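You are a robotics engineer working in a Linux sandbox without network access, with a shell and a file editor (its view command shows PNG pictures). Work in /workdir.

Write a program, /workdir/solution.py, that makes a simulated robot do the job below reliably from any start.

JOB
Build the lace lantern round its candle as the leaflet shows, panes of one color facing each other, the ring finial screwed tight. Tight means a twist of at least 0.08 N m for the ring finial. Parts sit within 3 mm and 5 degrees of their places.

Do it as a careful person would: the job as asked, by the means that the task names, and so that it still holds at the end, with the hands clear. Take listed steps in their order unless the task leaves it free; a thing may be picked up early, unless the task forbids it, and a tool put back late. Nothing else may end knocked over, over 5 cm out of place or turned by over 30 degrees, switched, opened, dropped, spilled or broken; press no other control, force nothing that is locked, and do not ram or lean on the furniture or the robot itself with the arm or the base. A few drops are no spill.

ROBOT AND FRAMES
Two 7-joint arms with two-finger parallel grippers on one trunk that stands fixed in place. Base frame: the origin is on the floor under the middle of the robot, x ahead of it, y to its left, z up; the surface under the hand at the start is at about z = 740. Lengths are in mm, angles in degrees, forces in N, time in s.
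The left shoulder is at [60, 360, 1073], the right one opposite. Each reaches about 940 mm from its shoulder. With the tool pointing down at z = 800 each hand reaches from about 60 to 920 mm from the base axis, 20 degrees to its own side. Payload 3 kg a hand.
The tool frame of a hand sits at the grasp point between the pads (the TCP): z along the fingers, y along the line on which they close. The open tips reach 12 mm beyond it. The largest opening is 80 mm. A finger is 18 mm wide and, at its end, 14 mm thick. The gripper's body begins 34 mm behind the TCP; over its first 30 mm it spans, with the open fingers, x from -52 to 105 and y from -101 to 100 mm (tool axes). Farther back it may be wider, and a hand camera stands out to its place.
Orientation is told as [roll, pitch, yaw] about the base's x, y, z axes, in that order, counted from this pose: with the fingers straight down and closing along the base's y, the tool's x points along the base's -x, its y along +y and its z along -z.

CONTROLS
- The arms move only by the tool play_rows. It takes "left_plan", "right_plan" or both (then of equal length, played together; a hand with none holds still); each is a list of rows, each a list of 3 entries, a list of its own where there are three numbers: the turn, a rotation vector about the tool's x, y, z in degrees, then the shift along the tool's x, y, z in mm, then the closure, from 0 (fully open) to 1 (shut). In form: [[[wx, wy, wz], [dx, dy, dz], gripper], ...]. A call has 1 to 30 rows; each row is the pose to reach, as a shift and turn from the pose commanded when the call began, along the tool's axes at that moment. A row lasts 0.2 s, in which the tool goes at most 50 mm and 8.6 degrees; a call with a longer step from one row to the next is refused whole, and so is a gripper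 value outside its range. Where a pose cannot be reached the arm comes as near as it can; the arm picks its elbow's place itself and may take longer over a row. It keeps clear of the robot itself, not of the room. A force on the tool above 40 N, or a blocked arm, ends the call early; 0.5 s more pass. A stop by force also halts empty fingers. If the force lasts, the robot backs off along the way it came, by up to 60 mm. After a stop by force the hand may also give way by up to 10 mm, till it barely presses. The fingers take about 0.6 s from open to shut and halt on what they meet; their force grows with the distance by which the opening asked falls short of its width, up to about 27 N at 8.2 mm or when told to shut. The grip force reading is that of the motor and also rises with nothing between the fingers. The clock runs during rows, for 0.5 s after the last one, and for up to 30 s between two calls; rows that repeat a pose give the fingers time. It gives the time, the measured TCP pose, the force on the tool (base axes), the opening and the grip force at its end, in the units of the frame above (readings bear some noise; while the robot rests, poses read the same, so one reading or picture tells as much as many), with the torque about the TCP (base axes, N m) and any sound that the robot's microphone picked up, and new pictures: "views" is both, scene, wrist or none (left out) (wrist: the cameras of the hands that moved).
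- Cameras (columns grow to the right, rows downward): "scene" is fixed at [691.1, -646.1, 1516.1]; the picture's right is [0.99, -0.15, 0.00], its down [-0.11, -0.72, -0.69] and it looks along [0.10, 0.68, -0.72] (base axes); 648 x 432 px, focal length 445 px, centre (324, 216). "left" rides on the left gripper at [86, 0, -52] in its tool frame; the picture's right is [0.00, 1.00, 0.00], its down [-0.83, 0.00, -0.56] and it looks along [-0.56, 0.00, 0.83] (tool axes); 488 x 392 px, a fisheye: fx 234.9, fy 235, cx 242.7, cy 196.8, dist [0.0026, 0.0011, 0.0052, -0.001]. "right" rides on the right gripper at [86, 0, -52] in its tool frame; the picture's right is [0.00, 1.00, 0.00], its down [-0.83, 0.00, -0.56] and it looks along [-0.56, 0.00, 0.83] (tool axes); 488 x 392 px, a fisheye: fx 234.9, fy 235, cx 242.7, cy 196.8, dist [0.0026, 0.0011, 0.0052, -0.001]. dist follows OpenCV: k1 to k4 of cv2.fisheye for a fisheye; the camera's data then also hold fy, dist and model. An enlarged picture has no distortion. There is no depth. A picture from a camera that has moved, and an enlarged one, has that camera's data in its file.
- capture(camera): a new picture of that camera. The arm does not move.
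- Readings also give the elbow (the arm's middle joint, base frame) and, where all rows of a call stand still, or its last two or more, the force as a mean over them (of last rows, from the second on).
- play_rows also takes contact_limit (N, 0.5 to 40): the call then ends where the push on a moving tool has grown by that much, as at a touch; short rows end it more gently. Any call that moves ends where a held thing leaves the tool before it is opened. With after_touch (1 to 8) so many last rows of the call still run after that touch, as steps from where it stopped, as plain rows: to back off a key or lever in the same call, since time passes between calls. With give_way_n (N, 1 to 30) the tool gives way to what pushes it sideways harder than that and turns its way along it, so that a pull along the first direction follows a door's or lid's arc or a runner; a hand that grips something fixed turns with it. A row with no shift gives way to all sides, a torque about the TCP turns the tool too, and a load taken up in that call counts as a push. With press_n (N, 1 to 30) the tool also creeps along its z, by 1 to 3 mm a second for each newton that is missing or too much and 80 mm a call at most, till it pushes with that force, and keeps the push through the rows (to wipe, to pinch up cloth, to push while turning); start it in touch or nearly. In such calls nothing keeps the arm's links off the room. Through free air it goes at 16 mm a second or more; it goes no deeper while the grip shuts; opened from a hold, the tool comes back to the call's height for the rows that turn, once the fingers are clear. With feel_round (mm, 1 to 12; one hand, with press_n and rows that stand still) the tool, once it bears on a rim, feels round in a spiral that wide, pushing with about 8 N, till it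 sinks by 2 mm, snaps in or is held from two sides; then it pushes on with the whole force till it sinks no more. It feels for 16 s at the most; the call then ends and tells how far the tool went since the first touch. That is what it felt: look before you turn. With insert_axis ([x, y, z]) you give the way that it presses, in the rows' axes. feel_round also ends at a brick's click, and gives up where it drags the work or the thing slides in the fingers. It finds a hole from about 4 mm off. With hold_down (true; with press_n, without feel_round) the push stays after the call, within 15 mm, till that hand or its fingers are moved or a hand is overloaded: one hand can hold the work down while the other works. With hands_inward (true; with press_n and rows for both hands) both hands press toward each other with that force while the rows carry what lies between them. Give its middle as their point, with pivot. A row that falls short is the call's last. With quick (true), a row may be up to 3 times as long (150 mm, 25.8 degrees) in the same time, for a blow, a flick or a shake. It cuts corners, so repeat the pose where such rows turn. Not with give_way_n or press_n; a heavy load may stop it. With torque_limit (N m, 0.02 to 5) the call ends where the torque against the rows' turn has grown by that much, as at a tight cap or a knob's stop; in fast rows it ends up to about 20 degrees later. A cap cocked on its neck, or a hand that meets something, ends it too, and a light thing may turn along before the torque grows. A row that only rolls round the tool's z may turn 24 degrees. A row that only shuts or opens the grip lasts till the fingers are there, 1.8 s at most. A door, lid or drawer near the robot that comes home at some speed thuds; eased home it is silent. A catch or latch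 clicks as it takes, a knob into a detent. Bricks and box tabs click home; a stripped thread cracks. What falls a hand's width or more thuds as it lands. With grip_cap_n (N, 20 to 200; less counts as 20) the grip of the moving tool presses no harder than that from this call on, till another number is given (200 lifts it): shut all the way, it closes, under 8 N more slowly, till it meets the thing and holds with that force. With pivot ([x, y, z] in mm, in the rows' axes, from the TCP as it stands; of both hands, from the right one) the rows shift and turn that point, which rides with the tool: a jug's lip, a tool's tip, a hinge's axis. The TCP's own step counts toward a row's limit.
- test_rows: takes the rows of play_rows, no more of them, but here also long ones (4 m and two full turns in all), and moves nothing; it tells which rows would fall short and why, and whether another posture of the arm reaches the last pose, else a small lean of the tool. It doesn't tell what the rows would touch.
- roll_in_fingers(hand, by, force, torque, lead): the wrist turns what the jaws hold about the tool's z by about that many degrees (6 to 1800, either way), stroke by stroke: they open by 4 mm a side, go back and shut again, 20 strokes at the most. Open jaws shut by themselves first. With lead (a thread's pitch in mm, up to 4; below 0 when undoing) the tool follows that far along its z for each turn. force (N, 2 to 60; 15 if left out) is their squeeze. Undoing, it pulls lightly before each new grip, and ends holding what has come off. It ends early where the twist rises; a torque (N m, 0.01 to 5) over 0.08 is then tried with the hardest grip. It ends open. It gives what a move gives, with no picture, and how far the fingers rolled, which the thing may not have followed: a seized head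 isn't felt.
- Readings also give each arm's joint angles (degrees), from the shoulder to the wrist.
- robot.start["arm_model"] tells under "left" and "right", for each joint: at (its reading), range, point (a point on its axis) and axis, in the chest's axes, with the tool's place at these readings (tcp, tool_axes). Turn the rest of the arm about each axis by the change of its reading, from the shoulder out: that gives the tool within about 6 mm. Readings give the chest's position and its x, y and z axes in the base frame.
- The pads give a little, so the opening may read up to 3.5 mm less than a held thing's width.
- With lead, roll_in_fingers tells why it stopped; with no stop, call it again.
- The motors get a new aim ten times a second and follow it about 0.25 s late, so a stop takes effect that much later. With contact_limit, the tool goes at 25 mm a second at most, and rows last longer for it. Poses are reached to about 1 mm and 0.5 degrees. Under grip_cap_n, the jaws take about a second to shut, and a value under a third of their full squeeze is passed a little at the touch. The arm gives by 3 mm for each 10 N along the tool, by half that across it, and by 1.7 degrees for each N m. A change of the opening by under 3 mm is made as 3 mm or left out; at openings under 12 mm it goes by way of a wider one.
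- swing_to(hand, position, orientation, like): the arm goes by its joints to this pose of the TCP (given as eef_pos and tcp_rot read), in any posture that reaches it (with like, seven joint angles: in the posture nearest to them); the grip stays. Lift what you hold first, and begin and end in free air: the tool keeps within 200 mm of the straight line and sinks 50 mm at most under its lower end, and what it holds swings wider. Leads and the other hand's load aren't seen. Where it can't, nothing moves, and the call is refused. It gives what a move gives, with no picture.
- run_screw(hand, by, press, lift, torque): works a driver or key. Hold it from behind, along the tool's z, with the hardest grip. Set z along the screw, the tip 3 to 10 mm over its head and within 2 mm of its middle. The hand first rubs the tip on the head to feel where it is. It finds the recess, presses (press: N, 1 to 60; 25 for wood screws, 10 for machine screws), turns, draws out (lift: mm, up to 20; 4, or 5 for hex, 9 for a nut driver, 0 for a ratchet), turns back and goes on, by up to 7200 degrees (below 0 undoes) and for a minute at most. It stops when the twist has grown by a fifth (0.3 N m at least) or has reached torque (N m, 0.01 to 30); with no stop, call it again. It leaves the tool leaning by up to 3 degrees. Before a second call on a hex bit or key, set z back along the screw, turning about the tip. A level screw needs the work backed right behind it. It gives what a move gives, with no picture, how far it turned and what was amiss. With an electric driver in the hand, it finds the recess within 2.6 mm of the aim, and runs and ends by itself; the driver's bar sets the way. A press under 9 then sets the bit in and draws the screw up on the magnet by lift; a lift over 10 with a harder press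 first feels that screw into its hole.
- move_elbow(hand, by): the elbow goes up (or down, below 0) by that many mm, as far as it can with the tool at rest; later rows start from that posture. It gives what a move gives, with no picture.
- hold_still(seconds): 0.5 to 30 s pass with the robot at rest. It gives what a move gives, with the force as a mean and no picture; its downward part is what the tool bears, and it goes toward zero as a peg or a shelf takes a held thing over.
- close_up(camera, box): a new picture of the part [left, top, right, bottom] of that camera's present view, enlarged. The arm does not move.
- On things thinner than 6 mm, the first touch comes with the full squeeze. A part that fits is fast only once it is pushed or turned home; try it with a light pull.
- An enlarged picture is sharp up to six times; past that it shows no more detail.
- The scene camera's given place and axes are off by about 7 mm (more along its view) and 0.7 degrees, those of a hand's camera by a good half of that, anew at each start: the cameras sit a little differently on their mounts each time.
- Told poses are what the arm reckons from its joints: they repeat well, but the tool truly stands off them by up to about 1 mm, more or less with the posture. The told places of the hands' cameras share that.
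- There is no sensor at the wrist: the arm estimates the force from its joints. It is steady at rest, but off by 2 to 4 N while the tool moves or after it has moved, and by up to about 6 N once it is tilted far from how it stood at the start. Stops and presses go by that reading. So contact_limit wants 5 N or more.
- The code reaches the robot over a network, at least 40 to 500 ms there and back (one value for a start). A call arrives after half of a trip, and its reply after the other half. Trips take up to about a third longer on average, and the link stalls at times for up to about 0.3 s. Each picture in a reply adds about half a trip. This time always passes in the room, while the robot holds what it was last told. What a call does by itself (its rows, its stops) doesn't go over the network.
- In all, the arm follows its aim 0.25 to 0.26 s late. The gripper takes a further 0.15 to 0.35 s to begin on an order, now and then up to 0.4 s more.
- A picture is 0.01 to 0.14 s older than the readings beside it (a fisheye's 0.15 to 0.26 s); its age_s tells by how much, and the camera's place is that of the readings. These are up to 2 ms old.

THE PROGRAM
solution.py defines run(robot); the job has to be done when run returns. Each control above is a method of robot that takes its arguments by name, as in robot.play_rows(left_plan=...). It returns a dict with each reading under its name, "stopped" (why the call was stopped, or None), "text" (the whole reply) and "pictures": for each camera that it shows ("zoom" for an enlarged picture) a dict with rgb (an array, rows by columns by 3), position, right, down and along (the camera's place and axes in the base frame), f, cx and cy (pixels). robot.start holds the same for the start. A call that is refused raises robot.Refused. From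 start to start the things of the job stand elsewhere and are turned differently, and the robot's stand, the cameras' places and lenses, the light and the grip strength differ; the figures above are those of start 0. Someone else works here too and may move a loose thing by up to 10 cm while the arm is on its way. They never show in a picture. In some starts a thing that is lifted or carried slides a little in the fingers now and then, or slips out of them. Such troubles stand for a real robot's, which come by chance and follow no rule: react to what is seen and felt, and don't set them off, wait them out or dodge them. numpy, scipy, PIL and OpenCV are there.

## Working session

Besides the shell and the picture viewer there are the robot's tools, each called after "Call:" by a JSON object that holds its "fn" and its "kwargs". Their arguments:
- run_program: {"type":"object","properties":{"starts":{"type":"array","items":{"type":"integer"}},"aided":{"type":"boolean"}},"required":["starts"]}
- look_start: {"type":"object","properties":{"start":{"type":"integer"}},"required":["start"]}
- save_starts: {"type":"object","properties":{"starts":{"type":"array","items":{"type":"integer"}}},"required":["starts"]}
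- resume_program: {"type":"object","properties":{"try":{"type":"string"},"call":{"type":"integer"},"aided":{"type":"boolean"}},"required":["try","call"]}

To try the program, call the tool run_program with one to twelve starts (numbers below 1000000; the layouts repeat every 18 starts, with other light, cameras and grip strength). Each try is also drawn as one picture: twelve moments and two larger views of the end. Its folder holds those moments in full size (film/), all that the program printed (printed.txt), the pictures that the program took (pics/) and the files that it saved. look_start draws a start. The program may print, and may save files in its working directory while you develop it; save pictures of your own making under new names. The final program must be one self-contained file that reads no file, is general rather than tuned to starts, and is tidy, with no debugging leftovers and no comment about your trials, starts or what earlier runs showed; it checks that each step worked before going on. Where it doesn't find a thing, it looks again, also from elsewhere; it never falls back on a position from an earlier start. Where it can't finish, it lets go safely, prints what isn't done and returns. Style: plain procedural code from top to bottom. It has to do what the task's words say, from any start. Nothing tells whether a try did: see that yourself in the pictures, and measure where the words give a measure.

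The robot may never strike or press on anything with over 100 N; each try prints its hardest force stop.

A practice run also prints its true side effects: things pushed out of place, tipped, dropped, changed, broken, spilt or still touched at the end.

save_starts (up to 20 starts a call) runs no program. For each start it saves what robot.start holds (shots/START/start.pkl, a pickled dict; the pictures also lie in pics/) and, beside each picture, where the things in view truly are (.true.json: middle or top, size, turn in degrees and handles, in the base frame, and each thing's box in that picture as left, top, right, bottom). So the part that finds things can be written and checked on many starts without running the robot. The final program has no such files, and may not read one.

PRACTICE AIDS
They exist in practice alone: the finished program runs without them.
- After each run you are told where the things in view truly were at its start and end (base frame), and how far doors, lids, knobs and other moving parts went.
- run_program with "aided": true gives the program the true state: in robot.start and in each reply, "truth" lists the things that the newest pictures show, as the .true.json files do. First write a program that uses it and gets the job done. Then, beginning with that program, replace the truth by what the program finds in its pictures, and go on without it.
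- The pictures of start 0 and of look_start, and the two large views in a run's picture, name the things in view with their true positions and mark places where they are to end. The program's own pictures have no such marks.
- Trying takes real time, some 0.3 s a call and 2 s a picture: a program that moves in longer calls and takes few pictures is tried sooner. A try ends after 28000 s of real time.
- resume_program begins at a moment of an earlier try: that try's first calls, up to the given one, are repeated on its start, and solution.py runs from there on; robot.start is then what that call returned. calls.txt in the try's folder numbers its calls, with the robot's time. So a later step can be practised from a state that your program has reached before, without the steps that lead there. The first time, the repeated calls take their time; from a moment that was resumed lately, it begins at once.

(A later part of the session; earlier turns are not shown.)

```bash
cd /workdir; cat /tmp/lr.py; cat dev/dbg.py; cat dev/x2.py; ls runs/047_start120/pics | head -5; cat runs/047_start120/pics/$(ls runs/047_start120/pics | grep json | sed -n 30p)
```

```text
exec(open('/workdir/dev/off.py').read())
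import json
def pic(n,run='044_start110',w=5.6):
    d=json.load(open(f'/workdir/runs/{run}/pics/{n:03d}_zoom.json')); im=cv2.imread(f'/workdir/runs/{run}/pics/{n:03d}_zoom.png')[:,:,::-1]
    return dict(image=im.astype('f4'),f=d['f'],hand='right',tool=camera_pose(d)@inv(MOUNT),centre=np.array([d['cx'],d['cy']])-.5,width=w)
p=move(648,-100,879)@spin(z=-78)
v=pic(392); mv=nudges(p,span(9,1.5),span(9,1.5),span(6,2),[0],[0],span(4,2))
p,s=best_fit([v],shape('roof'),p,(5,5,5,1,1,3),[],p,mv); print(show(p),s)
for n in (388,390,392,398,401,403):
    v=pic(n); mv=nudges(p,span(3,1.5),span(3,1.5),np.arange(-3,40,1.),[0],[0],[0])
    q,s=best_fit([v],shape('roof'),p,(2,2,8,1,1,1),[],p,mv); print(n,v['tool'][:3,3],show(inv(p)@q),round(s,2))
v=pic(398); H=np.arange(-1,8.1,.5)
for d in ((0,0),(0,1),(0,-1),(1,0),(0,2),(0,-2)):
    w=match(v,shape('roof'),move(*d)@p,screens(v,[]),np.array([move(z=z) for z in H]),.5); print(d,H[w.argmax()],w.round(2))


# ---- development hooks
import pickle as _pk, time as _tm, sys as _sys
np.set_printoptions(precision=2,suppress=True,linewidth=200)
_N=[0]; _T0=_tm.time(); _LOG=open('log.txt','w')
def log(*a):
    _print(f"[{LINK.get('calls',0)} {LINK.get('t',0):.0f}s]",*a,file=_LOG,flush=True)
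def six(p): return np.r_[p[:3,3],turn_of(p)].round(1)
def state():
    return dict(WORLD=dict(WORLD),HELD=dict(HELD),SEATED=dict(SEATED),EYE=dict(EYE),TINT=dict(TINT),MAT=dict(MAT),OPENING=dict(OPENING),BIAS=dict(BIAS),GRIPPED=dict(GRIPPED),ROUTE={k:list(v) for k,v in ROUTE.items()},leaflet=MODELS.get('leaflet'))
_photo=photo
def photo(hand,points,margin=4.0,tag=None):
    before=AT[hand]
    v=_photo(hand,points,margin); _N[0]+=1; v['n']=_N[0]
    tag=tag or _sys._getframe(1).f_code.co_name
    if tag=='inspect': tag=_sys._getframe(2).f_code.co_name
    d=inv(before)@AT[hand]
    _pk.dump(dict(v,image=v['image'].astype('uint8'),eye=EYE[hand],truth=LINK.get('truth'),cmd=before,state=state(),call=LINK['calls']),open(f'v{_N[0]:03d}_{tag}.pkl','wb'))
    log(' photo',_N[0],tag,hand[0],'f',round(v['f']),'track',six(d))
    return v
_call=call
def call(control,**a):
    r=_call(control,**a); LINK['calls']=LINK.get('calls',0)+1
    if r.get('truth'): LINK['truth']=r['truth']
    if 't' in r: LINK['t']=r['t']
    LINK['text']=r['text']
    heard=[l for l in r['text'].split('\n') if 'heard' in l or 'sound' in l]
    if r.get('stopped') or heard: log('  STOP',control,r.get('stopped'),heard,[LINK[h+'_contact_force'] for h in HANDS])
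    return r
_KEY={'candle':'votive','frame':'crown','post':'grooved','teal':'teal lace','pink':'pink lace','lantern':'plinth','postrack':'post stand','panerack':'pane stand'}
def true(name):
    return [t for t in LINK.get('truth') or [] if _KEY.get(kind(name),kind(name)) in t['name']]
def err(name,pose):
    T=true(name)
    if not T: return ''
    own={'lantern':'plinth','postrack':'poststand','panerack':'panestand'}.get(name,name)
    c=corners(own,pose); c=(c.min(0)+c.max(0))/2
    t=min(T,key=lambda t:norm(c-t['centre'])); return f"err {(c-t['centre']).round(1)} yaw {(yaw_of(pose)-t['yaw']+45)%90-45:.1f} tilt {lean_of(pose):.1f}/{t['tilt']}"
def _wrap(fn,after,before=None):
    f=globals()[fn]
    def g(*a,**k):
        if before: before(*a,**k)
        try: r=f(*a,**k)
        except Trouble as e:
            log('  TROUBLE in',fn,e); raise
        if after: after(r,*a,**k)
        return r
    globals()[fn]=g
_SH=[0]
_wrap('fit',lambda r,*a,**k:_SH.__setitem__(0,round(r[1],2)))
_wrap('refine',lambda r,v,n,p,rad:log('  refine',n,'share',_SH[0],'sure',round(r[1],2),'moved',np.round(gap(p,r[0]),1),err(n,r[0])))
_wrap('calibrate',lambda r,h,tilt=None:log('calibrate',h,r,tilt,np.r_[(inv(MOUNT)@EYE[h])[:3,3],turn_of(inv(MOUNT)@EYE[h])]))
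_H=[None]
_wrap('see_held',lambda r,h,v:log('  held',HELD[h][0],_SH[0],'change',six(HELD[h][1]@inv(_H[0])),err(HELD[h][0],WORLD[HELD[h][0]])),lambda h,v:_H.__setitem__(0,HELD[h][1]))
_wrap('see_lantern',lambda r,v,rad:log('  lantern',_SH[0],WORLD['lantern'][:3,3],round(yaw_of(WORLD['lantern']),1),err('lantern',WORLD['lantern'])))
_wrap('see_seat',lambda r,v,n,s:log('  seat',_SH[0],six(inv(WORLD['lantern']@s)@r),'part off',six(inv(r)@WORLD[n])))
_wrap('feel',lambda r,h,g,*a,**k:log('  feel left',round(r,1),'F',LINK[h+'_contact_force']))
_wrap('jaws',lambda r,h,o:log('  jaws',h,o,'->',r))
_wrap('see_seated',lambda r,h,n,s:log('  seated',_SH[0],six(inv(WORLD['lantern']@s)@WORLD[n]),err(n,WORLD[n])))
def _save(tag):
    _pk.dump(state(),open(f"s{LINK.get('calls',0):04d}_{tag.replace(' ','')}.pkl",'wb')); log('=====',tag,'real',round(_tm.time()-_T0))
_wrap('attempt',None,lambda s,n:s is not keep_handy and _save(([x for x in n if x not in SEATED]+n)[0]))
_wrap('recover',lambda r,*k:_save('recovered'),lambda *k:(log('RECOVER',k),_save('mishap')))
_wrap('feel_round',lambda r,h:log('  FEELROUND',six(r),[l for l in LINK['text'].split('\n') if 'felt' in l or 'sank' in l][:1]))
_wrap('park',None,lambda n,*a:log('== park',n))
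_wrap('take',lambda r,n,c:log('  took',n,r,'lean',round(lean_of(AT[r]@DOWN)),'spare',round(spare(r,AT[r]))))
_wrap('go',None); _wrap('withdraw',lambda r:_save('end'))
def resume(robot,path):
    st=dict(robot.start); st['pictures']={h:robot.capture(camera=h)['pictures'][h] for h in HANDS}
    class Rb: pass
    rb=Rb(); rb.start=st; wake(rb); LINK['robot']=robot
    import glob
    f=glob.glob(f'/workdir/runs/{path}*')[0]; st=_pk.load(open(f,'rb'))
    st=st.get('state',st)
    for k in ('WORLD','HELD','SEATED','EYE','TINT','MAT','OPENING','BIAS'): globals()[k].clear(); globals()[k].update(st[k])
    GRIPPED.update(st.get('GRIPPED',{})); ROUTE.update(st.get('ROUTE',{}))
    if st['leaflet']: MODELS['leaflet']=st['leaflet']
    if SEATED:
        n=list(SEATED)[-1]; WORLD[n]=0; join_lantern(n,SEATED[n])
    call('capture',camera='scene')
_wrap('hand_over',lambda r,g:_save('handed'),lambda g:log('== hand over',g))
_wrap('best_fit',lambda r,v,so,p,*a:(_SH.__setitem__(0,round(r[1],2)), _sys._getframe(2).f_code.co_name=='hand_over' and log('  seen',_SH[0],six(inv(p)@r[0]))))
_wrap('see_turned',lambda r,h:log('  turned',np.round(r,1),_SH[0],'twist',round(twist(h,AT[h])),[(t['centre'],t['yaw'],t['tilt']) for n in ('finial','roof','plinth') for t in true(n)],'F',LINK[h+'_contact_force']))
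_print=print
def print(*a):
    _print(f"[{LINK.get('calls',0)}]",*[str(x)[:150] for x in a]); log('PRINT',*a)
def go_on(robot,path,first,mishap=False):
    resume(robot,path)
    for h in HANDS: note(h,AT[h])
    try:
        rest=[]; left={}
        for s,n in STEPS:
            key=tuple(n); left.setdefault(key,len([x for x in n if x not in SEATED]))
            if s is keep_handy:
                if 'post 0' not in SEATED and left[key]: rest.append((s,n))
            elif left[key]: left[key]-=1; rest.append((s,n))
        if mishap: recover(first,None)
        for s,n in rest: attempt(s,n)
        print('built')
    except Trouble as e: print('Stopped',e); free_hands()
    withdraw()
_call2=call
def call(control,**a):
    r=_call2(control,**a)
    for h in HANDS:
        j=r.get(h+'_joint angles')
        if j is not None and abs(j[0])>95 and abs(j[0]-LINK.get('j'+h,0))>8: log('  JOINTS',h,j)
        if j is not None: LINK['j'+h]=j[0]
    if control=='play_rows' and 'out of reach' in r['text']: log('  SHORT',[l[:200] for l in r['text'].split('\n') if 'out of reach' in l])
    return r
_wrap('carve',lambda r,v,n,c:log('  carve',n,len(v),middle_of(n,r).round(),round(lean_of(r)),err(n,r)))
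_wrap('settle',lambda r,v,n,p:log('  settle',n,round(r[1],2),middle_of(n,r[0]).round(),round(lean_of(r[0])),err(n,r[0])))
_wrap('hunt',lambda r,n,p,l:(log('  hunted',n,six(WORLD[n]),err(n,WORLD[n])),_print('  hunted',n,err(n,WORLD[n]))),lambda n,p,l:log('== hunt',n,round(l,2)))
_wrap('touch_down',lambda r,h:log('  touch down tips',round(carry(AT[h],FINGER_POINTS)[:,2].min(),1)))
_wrap('grip',None,lambda n,c:c and log('== grip',n,c[0],'on part',six(c[1]),'width',c[2]))

_wrap('play',lambda r,h,p,**k:(r==SHORT or 'press_n' in k and 'feel_round' not in k) and log('  PLAY',r,len(p),np.round(gap(told(h),p[-1]),1),LINK['text'].replace('\n',' | ')[:900]))
_wrap('plan_drag',lambda r,n,s:log('== drag',n,r and (r[0],six(r[1]),round(lean_of(r[1]@DOWN)),r[2])))
_wrap('drag',lambda r,n,s:r and (_print('  dragged',n,err(n,WORLD[n])),_save('dragged')))
# go on from a state of an earlier try, chosen by the robot's clock
def run(robot):
    import glob,re
    t=robot.start['t']; best=None
    for spec in open('/workdir/dev/resume.txt').read().split('\n'):
        if not spec.strip(): continue
        d,c,n=spec.split(); c=int(c)
        tc=[float(l.split()[1]) for l in open(f'/workdir/runs/{d}/calls.txt') if l.split()[0]==str(c)][0]
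        if best is None or abs(tc-t)<best[0]: best=abs(tc-t),d,c,n.replace('_',' ')
    _,d,c,n=best; _print('resuming',best)
    f=sorted(glob.glob(f'/workdir/runs/{d}/s{c:04d}_*'))[-1]
    resume(robot,f[len('/workdir/runs/'):])
    for h in HANDS: note(h,AT[h])
    try:
        if n!='-': recover(None,n)
        left={}
        for s,names in STEPS:
            key=tuple(names); left.setdefault(key,len([x for x in names if x not in SEATED]))
            if s is keep_handy:
                if not any(p in SEATED for p in POSTS) and left[key]: attempt(s,names)
            elif left[key]:
                left[key]-=1; attempt(s,names)
                if names==['frame']: break
        print('done')
    except Trouble as e: print('Stopped',e); free_hands()
    withdraw()
000_left.json
000_left.png
000_right.json
000_right.png
000_scene.json
{"position": [616.3, 40.1, 1189.0], "right": [-0.0002, 1.0, -0.0007], "down": [0.9261, 0.0004, 0.3773], "along": [0.3773, -0.0006, -0.9261], "f": 825.9, "cx": 332.4, "cy": -201.2, "age_s": 0.207}
```

```bash
cd /workdir; cat src/d_vision.py
```

```text
# ---------------------------------------------------------------- seeing edges

TINT = {}                              # the mat's colour in each hand's camera
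MAT = {}                               # the outline of the mat
TABLE = 740.0


def eye_of(view):
    return view["tool"] @ EYE[view["hand"]]


def project(view, points):
    seen = carry(inv(eye_of(view)), points)
    return view["f"] * seen[..., :2] / np.maximum(seen[..., 2:], 1.0) + view["centre"]


def rays(view, pixels):
    return np.c_[(pixels - view["centre"]) / view["f"], np.ones(len(pixels))] @ eye_of(view)[:3, :3].T


def within(view, pixels, border=4):
    return ((pixels > border) & (pixels < np.array(view["image"].shape[1::-1]) - 1 - border)).all(-1)


def hidden(points, eye, solid, pose, grown):
    """Which points the solids of a model, grown by so much, hide from the eye."""
    points, eye = carry(inv(pose), points), carry(inv(pose), eye)
    result = np.zeros(len(points), bool)
    for faces in solid["faces"]:
        near = points @ faces[:, :3].T + faces[:, 3] - grown
        slope = (eye - points) @ faces[:, :3].T + 1e-9
        enter = np.where(slope < 0, -near / slope, 0).max(1).clip(0)
        result |= enter < np.where(slope > 0, -near / slope, 1).min(1).clip(None, 1)
    return result


def things(*but):
    return [(shape(name), pose) for name, pose in WORLD.items() if name not in but]


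def screens(view, others):
    """What may stand between the camera and a thing: the hand and these others."""
    if "fingers" not in view:
        view["fingers"] = finger_model(view["width"])
    return [(view["fingers"], view["tool"])] + others


def in_sight(points, eye, others):
    """Those of the points that none of the others hides from the eye."""
    for solid, pose in others:
        points = points[~hidden(points, eye, solid, pose, -0.5)]
    return points


def outline(view, solid, pose, others):
    """The edge samples of a model that the view shows: points, pixels and normals in the picture."""
    edges, eye = placed(pose, solid["edges"]), eye_of(view)[:3, 3]
    points, tangents, radius = edges[:, :3], edges[:, 3:6], edges[:, 6:]
    toward = eye - points
    across = toward - tangents * (toward * tangents).sum(1, keepdims=True)
    sine = np.clip(radius / norm(across, axis=1, keepdims=True), -0.9, 0.9)
    points = points + radius * (sine * unit(across) + np.sqrt(1 - sine ** 2) * np.cross(tangents, unit(across)))
    keep = within(view, project(view, points)) & (norm(across, axis=1) > 0.2 * norm(toward, axis=1))
    keep &= (points - eye) @ eye_of(view)[:3, 2] > 20
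    for other, place, grown in [(solid, pose, -0.25)] + [(other, place, 1.0) for other, place in others]:
        keep[keep] = ~hidden(points[keep], eye, other, place, grown)
    pixels = project(view, points[keep])
    along = unit(project(view, points[keep] + 0.1 * tangents[keep]) - pixels)
    return points[keep], pixels, np.c_[along[:, 1], -along[:, 0]]


def nearest_edges(view, pixels, normals, reach):
    """For each pixel the clearest edge within reach along its normal, and whether there is one."""
    steps = np.arange(-np.ceil(reach.max()) - 3, np.ceil(reach.max()) + 3.1, 0.5)
    along, profile = np.c_[-normals[:, 1], normals[:, 0]], 0
    for k in (-2, -1, 0, 1, 2):
        at = (pixels[:, None] + steps[:, None] * normals[:, None] + k * along[:, None]).astype(np.float32)
        profile = profile + cv2.remap(view["image"], at, None, cv2.INTER_CUBIC, borderMode=cv2.BORDER_REPLICATE) / 5
    slope = 2 * norm(gaussian_filter1d(profile, 1.4, axis=1, order=1), axis=2)
    peak = (slope >= np.roll(slope, 1, 1)) & (slope > np.roll(slope, -1, 1)) & (abs(steps) <= reach[:, None])
    worth = peak * (slope > 2.5) * slope / (slope + 15) * np.exp(-(steps / reach[:, None]) ** 2)
    best, row = worth.argmax(1).clip(1, len(steps) - 2), np.arange(len(pixels))
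    before, at, after = slope[row, best - 1], slope[row, best], slope[row, best + 1]
    offset = steps[best] + 0.25 * np.clip((before - after) / np.minimum(before - 2 * at + after, -1e-6), -2, 2)
    return pixels + offset[:, None] * normals, worth[row, best] > 0


def sightings(view, solid, pose, others, reach):
    """A row for each edge sample in view: point, normal and offset of the plane it is seen in, noise, found."""
    points, pixels, normals = outline(view, solid, pose, others)
    if not len(points):
        return np.zeros((0, 9))
    eye = eye_of(view)[:3, 3]
    pixel = (points - eye) @ eye_of(view)[:3, 2] / view["f"]
    seen, found = nearest_edges(view, pixels, normals, np.clip(reach / pixel, 1.5 + reach / 2, 25))
    planes = unit(np.cross(rays(view, seen), rays(view, seen + np.c_[-normals[:, 1], normals[:, 0]])))
    return np.c_[points, planes, planes @ eye, np.hypot(0.25 * pixel, 0.15), found]


def fit(views, solid, pose, spread, others=None, pivot=None, start=None, reaches=(2.5, 1.6, 1.0, 0.6, 0.6)):
    """Draws a model onto the edges in the views; gives its pose and the share of its edges that were found.

    It may shift along and turn about the axes of pivot by about spread. The others may hide it.
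    """
    pivot = move(*pose[:3, 3]) if pivot is None else pivot
    prior, pose, share = pose, pose if start is None else start, 0.0
    for reach in reaches:
        rows = np.vstack([sightings(v, solid, pose, [] if others is None else screens(v, others), reach)
                          for v in views])
        count, rows = len(rows), rows[rows[:, 8] > 0]
        if len(rows) < 12:
            return pose, 0.0
        own, planes, noise = carry(inv(pose), rows[:, :3]), rows[:, 3:6], rows[:, 7]
        for _ in range(4):
            points = carry(pose, own)
            error = (points * planes).sum(1) - rows[:, 6]
            weight = min(1, 20 / len(rows)) / noise ** 2 / (1 + (error / (noise + reach / 5)) ** 2) ** 2
            levers = np.cross(points - pivot[:3, 3], planes) * np.pi / 180
            slopes = np.c_[planes @ pivot[:3, :3], levers @ pivot[:3, :3]]
            moved = inv(pivot) @ pose @ inv(prior) @ pivot
            stiffness = 1 / np.square(spread)
            step = np.linalg.solve(slopes.T * weight @ slopes + np.diag(stiffness),
                                   -slopes.T @ (weight * error) - stiffness * np.r_[moved[:3, 3], turn_of(moved)])
            pose = pivot @ pose_of(step[:3], step[3:]) @ inv(pivot) @ pose
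        share = (abs(error) < 2.5 * noise).sum() / count
    return pose, share


def best_fit(views, solid, pose, spread, others, pivot, moves):
    """Fits a model from where it is thought to be, and from where one of these moves matches it best."""
    start = moves[sum(match(view, solid, pose, screens(view, others), moves, 1.5) for view in views).argmax()]
    near, far = [fit(views, solid, first @ pose, spread, others, first @ pivot) for first in (np.eye(4), start)]
    return far if far[1] > near[1] + 0.03 else near


def edge_maps(view, shrink):
    """How clearly an edge runs through each pixel of the shrunk picture, for eight directions."""
    if ("edges", shrink) not in view:
        image = cv2.resize(view["image"], None, fx=1 / shrink, fy=1 / shrink, interpolation=cv2.INTER_AREA)
        dx, dy = cv2.Sobel(image, -1, 1, 0) / 8, cv2.Sobel(image, -1, 0, 1) / 8
        slopes = np.array([norm(dx * np.cos(a) + dy * np.sin(a), axis=2) for a in np.arange(8) * np.pi / 8], "f4")
        clear = np.maximum(slopes - 1.5 * np.roll(slopes, 4, 0) - 1, 0)
        view["edges", shrink] = np.array([cv2.GaussianBlur(c / (c + 8), (0, 0), 0.6) for c in clear])
    return view["edges", shrink]


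def match(view, solid, pose, others, moves, grain):
    """How well the model's edges meet the picture's after each of these small moves; grain is their spacing."""
    points, _, normals = outline(view, solid, pose, others)
    if len(points) < 12:
        return np.zeros(len(moves))
    skip = len(points) // 150 + 1
    points, normals = points[::skip], normals[::skip]
    pixel = np.median((points - eye_of(view)[:3, 3]) @ eye_of(view)[:3, 2]) / view["f"]
    shrink = int(np.clip(round(0.6 * grain / pixel), 1, 10))
    maps = edge_maps(view, shrink)
    direction = np.round(np.arctan2(normals[:, 1], normals[:, 0]) * 8 / np.pi).astype(int) % 8
    moved = points @ moves[:, :3, :3].transpose(0, 2, 1) + moves[:, None, :3, 3]
    at = ((project(view, moved) + 0.5) / shrink).astype(int).clip(0, np.array(maps.shape[:0:-1]) - 1)
    return maps[direction, at[..., 1], at[..., 0]].mean(1)


def nudges(pivot, *ranges):
    """All combinations of three shifts along and three turns about the axes of pivot, as moves."""
    grid = np.array(list(itertools.product(*ranges)), float)
    moves = np.tile(np.eye(4), (len(grid), 1, 1))
    moves[:, :3, :3], moves[:, :3, 3] = Rotation.from_rotvec(grid[:, 3:], degrees=True).as_matrix(), grid[:, :3]
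    return pivot @ moves @ inv(pivot)


def span(half, step):
    return np.arange(-(half // step), half // step + 1) * step


def distinct(poses, apart, count):
    """The first few of the poses that lie so far apart."""
    kept = []
    for pose in poses:
        if len(kept) < count and all(norm((pose - other)[:3, 3]) > apart for other in kept):
            kept.append(pose)
    return kept


def calibrate(hand, tilt=None):
    """Finds how the camera truly sits on the hand from where it sees the open fingers.

    With tilt, a level rotation vector, the camera is turned by just that and only its place is sought.
    """
    views = [photo(hand, carry(AT[hand], block((-9, 9), (side * 40, side * 58), (-8, 12))), 18) for side in (1, -1)]
    tool, fingers, eye = AT[hand], dict(finger_model(80), faces=[]), eye_of(views[0])
    pivot, prior, spread = move(*eye[:3, 3]), tool, (5, 5, 5, 0.4, 0.4, 0.4)
    if tilt is not None:
        prior, spread = pivot @ pose_of(turn=-tilt) @ inv(pivot) @ tool, (5, 5, 5, 0.01, 0.01, 0.4)
    moves = nudges(eye, span(14, 1), span(14, 1), span(20, 2), [0], [0], [0])
    worth = sum(match(view, fingers, prior, [], moves, 1.0) for view in views)
    tries = [fit(views, fingers, prior, spread, pivot=pivot, start=start, reaches=(1.2, 0.8, 0.5, 0.4))
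             for start in distinct(moves[np.argsort(-worth)[:500]] @ prior, 2.5, 14)]
    seen, share = max(tries, key=lambda result: result[1])
    if share > 0.85:
        EYE[hand] = inv(seen) @ eye
    return share > 0.85


# ---------------------------------------------------------------- finding things

def chroma(view):
    logs = np.log(cv2.GaussianBlur(view["image"], (0, 0), 0.8) + 3)
    return np.dstack([logs[..., 0] - logs[..., 1], logs[..., 2] - logs[..., 1]])


def learn_tint(view):
    values = chroma(view).reshape(-1, 2)
    bluish = (values[:, 1] - values[:, 0] > 0.12) & (values[:, 0] > -0.4)
    TINT[view["hand"]] = np.median(values[bluish if bluish.any() else ~bluish], axis=0)


def colours(view):
    """A mask for each colour, judged against that of the mat."""
    if "colours" not in view:
        red, blue = np.moveaxis(chroma(view) - TINT[view["hand"]], 2, 0)
        view["colours"] = {"mat": (abs(red) < 0.15) & (blue - red > -0.14) & (blue < 0.2),
                           "white": (abs(red - 0.08) < 0.16) & (abs(blue + 0.22) < 0.15),
                           "brown": (red > 0.3) & (red < 0.7) & (blue < -0.35) & (blue > -0.95),
                           "yellow": (red > 0.02) & (red < 0.38) & (blue < -0.55) & (blue > -1.3),
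                           "gold": (red > -0.03) & (blue < -0.5),
                           "teal": (red < -0.25) & (blue > -0.4), "pink": (red > 0.27) & (blue > -0.18)}
        view["colours"]["pane"] = view["colours"]["teal"] | view["colours"]["pink"]
    return view["colours"]


def shows(view, mask, points):
    pixels = project(view, points)
    inside = within(view, pixels, 0)
    at = np.where(inside[..., None], pixels + 0.5, 0).astype(int)
    return mask[at[..., 1], at[..., 0]] & inside


def cover(view, bodies):
    """The pixels that these models cover."""
    mask = np.zeros(view["image"].shape[:2], np.uint8)
    for solid, pose in bodies:
        for points in solid["solids"]:
            if (carry(inv(eye_of(view)) @ pose, points)[:, 2] > 5).all():
                cv2.fillConvexPoly(mask, cv2.convexHull(project(view, carry(pose, points)).round().astype("i4")), 1)
    return mask > 0


def likeness(view, name, pose):
    """How far the colours inside and round a thing's outline agree with it being there, from 0 to 1."""
    solid, masks, eye = shape(name), colours(view), eye_of(view)[:3, 3]
    inside = cover(view, [(solid, pose)])
    scale = view["f"] / norm(pose[:3, 3] - eye)
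    distance = cv2.distanceTransform((~inside).astype(np.uint8), cv2.DIST_L2, 3)
    halo = (distance > 1 + 1.5 * scale) & (distance < 2 + 5 * scale) & ~cover(view, screens(view, things(name)))
    whole = within(view, project(view, corners(name, pose)), 0).mean()
    spots = in_sight(carry(pose, solid["spots"]), eye, things(name) + [(solid, pose)] * (name == "lantern"))
    tinted = shows(view, masks[solid["colour"]], spots).sum() / max(len(spots), len(solid["spots"]) / 3)
    bare = masks["mat"][inside].sum() / (inside.sum() + 1)
    spill = masks[solid["colour"]][halo].sum() / (halo.sum() + inside.sum() / 20 + 1)
    return whole * np.sqrt(tinted) * (1 - bare) * (1 - spill)


def resting(name, tilt=0.0, roll=0.0, height=0.0):
    """A thing's pose when it rests tilted so, with its middle over the origin."""
    pose = spin(y=tilt) @ spin(z=roll)
    points = corners(name, pose)
    return move(*-(points.min(0) + points.max(0))[:2] / 2, height - points[:, 2].min()) @ pose


def lying(name):
    return resting(name, 103, 90) if name == "finial" else resting(name, 90)


def rests(name):
    """The ways in which a thing may rest, each with the turn that its search must cover; the usual way first."""
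    if name == "lantern":
        return [(spin(z=yaw_of(WORLD[name]) - 45), 90)]
    upright = resting(name, height=5.5 * (kind(name) in SLENDER)), shape(name)["period"]
    fallen = lying(name), 360
    return {"finial": [fallen, upright], "socket": [upright, fallen], "candle": [upright, fallen]}.get(name, [upright])


def search(view, name, rest, period, cells):
    """The likeliest poses of a thing that rests so on one of these cells of the table."""
    solid, found = shape(name), []
    spots = carry(rest, solid["spots"])
    mask = colours(view)[solid["colour"]] & ~cover(view, screens(view, things(name)))
    breadth = np.ptp(corners(name, rest)[:, :2], axis=0).max()
    for yaw in np.arange(0, period or 1, np.clip(480 / breadth, 3, 10)):
        turned = carry(spin(z=yaw), spots)
        likely = cells[shows(view, mask, cells[:, None] + turned[[0, len(spots) // 2, -1]]).sum(1) > 1]
        share = shows(view, mask, likely[:, None] + turned).mean(1)
        likely, share = likely[share > 0.6], share[share > 0.6]
        tiles = (likely[:, 0] // 60) * 1000 + likely[:, 1] // 60
        for tile in np.unique(tiles):
            places = likely[tiles == tile]
            moves = np.tile(np.eye(4), (len(places), 1, 1))
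            moves[:, :3, 3] = places - places.mean(0)
            pose = move(*places.mean(0)) @ spin(z=yaw) @ rest
            worth = match(view, solid, pose, screens(view, []), moves, 3.0) * (0.5 + share[tiles == tile])
            found.append((worth.max(), moves[worth.argmax()] @ pose))
    return distinct([pose for _, pose in sorted(found, key=lambda item: -item[0])], 10, 4)


def grid(low, high, step):
    x, y = np.meshgrid(np.arange(low[0], high[0], step), np.arange(low[1], high[1], step), indexing="ij")
    return np.c_[x.ravel(), y.ravel(), np.full(x.size, TABLE)]


def patches(cells, seen, gaps, least):
    """The cells of the patches marked on a grid that have at least this share of the largest one's size."""
    marks = np.pad(seen.reshape(len(np.unique(cells[:, 0])), -1).astype(np.uint8), 8)
    marks = cv2.morphologyEx(marks, cv2.MORPH_CLOSE, np.ones((gaps, gaps)))
    marks = cv2.morphologyEx(marks, cv2.MORPH_OPEN, np.ones((max(gaps, 3), max(gaps, 3))))
    labels = cv2.connectedComponents(marks)[1][8:-8, 8:-8].ravel()
    sizes = np.bincount(labels, labels > 0)
    return cells[(labels > 0) & (sizes[labels] >= least * sizes.max())]


def find_mat(views):
    """Notes the outline of the mat that the work lies on."""
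    cells = grid((400, -800), (1200, 800), 4)
    patch = patches(cells, np.any([shows(view, colours(view)["mat"], cells) for view in views], axis=0), 1, 1.0)
    if len(patch) < 1000:
        raise Trouble("the mat is not in view")
    MAT["sides"] = ConvexHull(patch[:, :2]).equations


def on_mat(points):
    """How far inside the mat's outline the points lie."""
    return -(points[..., :2] @ MAT["sides"][:, :2].T + MAT["sides"][:, 2]).max(-1)


def find_leaflet(views):
    """Notes the leaflet, which leans away from the robot, as something to keep clear of."""
    cells = grid((780, -800), (1100, 800), 4)
    white = np.any([shows(v, colours(v)["white"] & ~cover(v, screens(v, things())), cells) for v in views], axis=0)
    bare = np.any([shows(view, colours(view)["mat"], cells) for view in views], axis=0)
    paper = patches(cells, white & ~bare & (on_mat(cells) > 25), 5, 0.08)
    if len(paper) > 50:
        foot = paper[ConvexHull(paper[:, :2]).vertices]
        MODELS["leaflet"], WORLD["leaflet"] = bulk(np.r_[foot, foot + [100, 0, 270], foot + [200, 0, 0]]), np.eye(4)


def grounded(name, pose):
    """A pose that sinks into the table or hovers just over it, put right on it."""
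    points = corners(name, pose)
    height = points[on_mat(points) > -20, 2].min(initial=np.inf) - TABLE
    racked = kind(name) in SLENDER and lean_of(pose) < 10
    return move(z=-height) @ pose if height < (0 if racked else 2.5) else pose


def refine(views, name, pose, radius):
    """Looks for a resting thing within radius of a pose; gives its pose and how sure that is, from 0 to 1."""
    pose = grounded(name, pose)
    middle = move(*corners(name, pose).mean(0))
    turns = span(min(radius, 8), 2) if shape(name)["period"] or lean_of(pose) > 20 else [0]
    moves = nudges(middle, span(radius, 1.5), span(radius, 1.5), [0], [0], [0], turns)
    tilts = {"post": (0.7, 0.7), "teal": (0.3, 3), "pink": (0.3, 3)}.get(kind(name), (0.05, 0.05))
    pivot, spread = pose, (3, 3, 0.5, *tilts, 4)
    if lean_of(pose) > 10:
        pivot, spread = middle, (3, 3, 2 if kind(name) in SLENDER else 0.5, 2, 2, 4)
    pose, share = best_fit(views, shape(name), pose, spread, things(name), pivot, moves)
    return pose, share * max(likeness(view, name, pose) for view in views)


def candidates(views, name, ways):
    """Where a thing may be in wide views, the likeliest first: pose and the hand that saw it."""
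    found, cells = [], grid((400, -800), (1100, 800), 3)
    for view, (rest, period) in itertools.product(views, ways):
        for pose in search(view, name, rest, period, cells[on_mat(cells) > 3]):
            pose, share = fit([view], shape(name), pose, (4, 4, 0.3, 0.2, 0.2, 5), things(name))
            found.append((share * likeness(view, name, pose), pose, view["hand"]))
    return [(pose, hand) for worth, pose, hand in sorted(found, key=lambda item: -item[0]) if worth > 0.05]


# ---------------------------------------------------------------- finding a part that has fallen

WEARERS = {"white": ("post", "teal", "pink", "roof", "leaflet"), "teal": ("teal", "roof", "leaflet"),
           "pink": ("pink", "leaflet")}


def evidence(view, name):
    """For each pixel: 1 where a part's colour shows unexplained, -1 where the part plainly is not, else 0."""
    colour, light, eye = shape(name)["colour"], view["image"].sum(2), eye_of(view)[:3, 3]
    others = {other: pose for other, pose in WORLD.items() if other not in (name, "lantern")}
    others.update({other: WORLD["lantern"] @ seat for other, seat in SEATED.items()})
    tall = [(shape(other), pose) for other, pose in others.items() if corners(other, pose)[:, 2].max() > TABLE + 26]
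    alike = [(shape(other), pose) for other, pose in others.items() if kind(other) in WEARERS.get(colour, MODELS)]
    own = colours(view)[colour]
    if colour == "white" and colours(view)["mat"].any():
        own = own & (light > np.median(light[colours(view)["mat"]]))
    own = cv2.morphologyEx(own.astype(np.uint8), cv2.MORPH_OPEN, np.ones((3, 3))) > 0
    explained = cv2.dilate(cover(view, screens(view, alike)).astype(np.uint8), np.ones((5, 5))) > 0
    if colour not in ("teal", "pink"):
        sights = rays(view, np.argwhere(own)[:, ::-1])
        explained[own] |= on_mat(eye + sights * (TABLE - eye[2]) / sights[:, 2:]) < 5
    return np.where(explained, 0, np.where(own, 1, cover(view, tall) - 1.0)).astype(np.float32)


def support(views, maps, points):
    """The mean evidence that the views give for each point."""
    total = 0
    for view, signs in zip(views, maps):
        at = (project(view, points) + 0.5).astype(int).clip(0, np.array(signs.shape[::-1]) - 1)
        total = total + signs[at[..., 1], at[..., 0]]
    return np.where(points[..., 2] > TABLE - 2, total / len(views), -1)


def sight_lines(view, mask, point):
    """The lines, each as eye and direction, along which the marked pixels near a point are seen."""
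    eye, sights = eye_of(view)[:3, 3], unit(rays(view, np.argwhere(mask)[:, ::-1]))
    sights = sights[norm(np.cross(sights, point - eye), axis=1) < 90]
    return np.c_[np.tile(eye, (len(sights), 1)), sights][::len(sights) // 60 + 1]


def struck(half, turns, places, lines):
    """The share of the lines that meets a box in each of its poses."""
    slopes = lines[:, 3:] @ turns + 1e-9
    middles, halves = (places[:, None] - lines[:, :3]) @ turns / slopes, half / abs(slopes)
    return ((middles - halves).max(2) < (middles + halves).min(2)).sum(1) / (len(lines) + 1)


def carve(views, name, cells):
    """The pose, however tilted, in which a part among these cells best accounts for its colour in the views.

    A swarm of random poses is thinned out and bred anew, in ever finer steps.
    """
    chance, signs = np.random.default_rng(len(TRIED)), [evidence(view, name) for view in views]
    maps = [np.pad(cv2.GaussianBlur(cv2.dilate(s, np.ones((3, 3))), (0, 0), 1)[1:-1, 1:-1], 1) for s in signs]
    middle = bounds(name).mean(0)
    points = chance.permutation(shape(name)["edges"][:, :3])[:60] - middle
    cells = cells[np.argsort(-support(views, maps, cells))[:300]]
    turns, lines = Rotation.random(15000, chance), np.zeros((0, 6))
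    places = chance.choice(cells, len(turns)) - turns.apply(chance.choice(points, len(turns)))
    for step in np.geomspace(10, 1.5, 16):
        worth = support(views, maps, points @ turns.inv().as_matrix() + places[:, None]).mean(1)
        worth += 0.7 * struck(bounds(name)[1] - middle, turns.as_matrix(), places, lines)
        best = np.argsort(-worth)[:int(25 * step)]
        if not len(lines):
            lines = np.vstack([sight_lines(view, s > 0, places[best[0]]) for view, s in zip(views, signs)])
        picks = np.r_[best, chance.choice(best, 2500)]
        noise = np.r_[np.zeros((len(best), 6)), chance.normal(0, step, (2500, 6)) * chance.random((2500, 1))]
        turns = Rotation.from_rotvec(1.5 * noise[:, 3:], degrees=True) * turns[picks]
        places = places[picks] + noise[:, :3]
    return pose_of(places[0], turns[0].as_rotvec(degrees=True)) @ move(*-middle)


def over_mat():
    """A grid of points through all the room over the mat that a part may be in."""
    cells = grid((400, -800), (1100, 800), 7)
    return (cells[on_mat(cells) > -15][:, None] + np.arange(4, 230, 7)[:, None] * UP).reshape(-1, 3)


def settle(views, name, pose):
    """Draws a carved pose onto the edges in close views; gives it and how sure it is, from 0 to 1.

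    The foot of a steep part is taken to be its lower end; that of a lying post or pane, the end nearer to where
    it was last meant to be.
    """
    middle = move(*bounds(name).mean(0))
    flipped = pose @ middle @ spin(y=180) @ inv(middle)
    ends, results = [pose, flipped], []
    if kind(name) in SLENDER:
        places = [WORLD[name], *ROUTE.get(name, [])]
        ends = [min(ends, key=lambda end: min(gap(end, place)[0] for place in places))]
    if abs(pose[2, 2]) > 0.7:
        ends = [pose if pose[2, 2] > 0 else flipped]
    for end, roll in itertools.product(ends, range(0, {"post": 90, "finial": 180}.get(kind(name), 1), 15)):
        start = end @ spin(z=roll)
        moves = nudges(start @ middle, span(3, 3), span(3, 3), span(6, 3), span(4, 2), span(6, 2), [0])
        results.append(best_fit(views, shape(name), start, (4, 4, 4, 4, 4, 8), things(name), start @ middle, moves))
    pose, share = max(results, key=lambda result: result[1])
    pose = grounded(name, pose)
    return pose, share * max(likeness(view, name, pose) for view in views)
```

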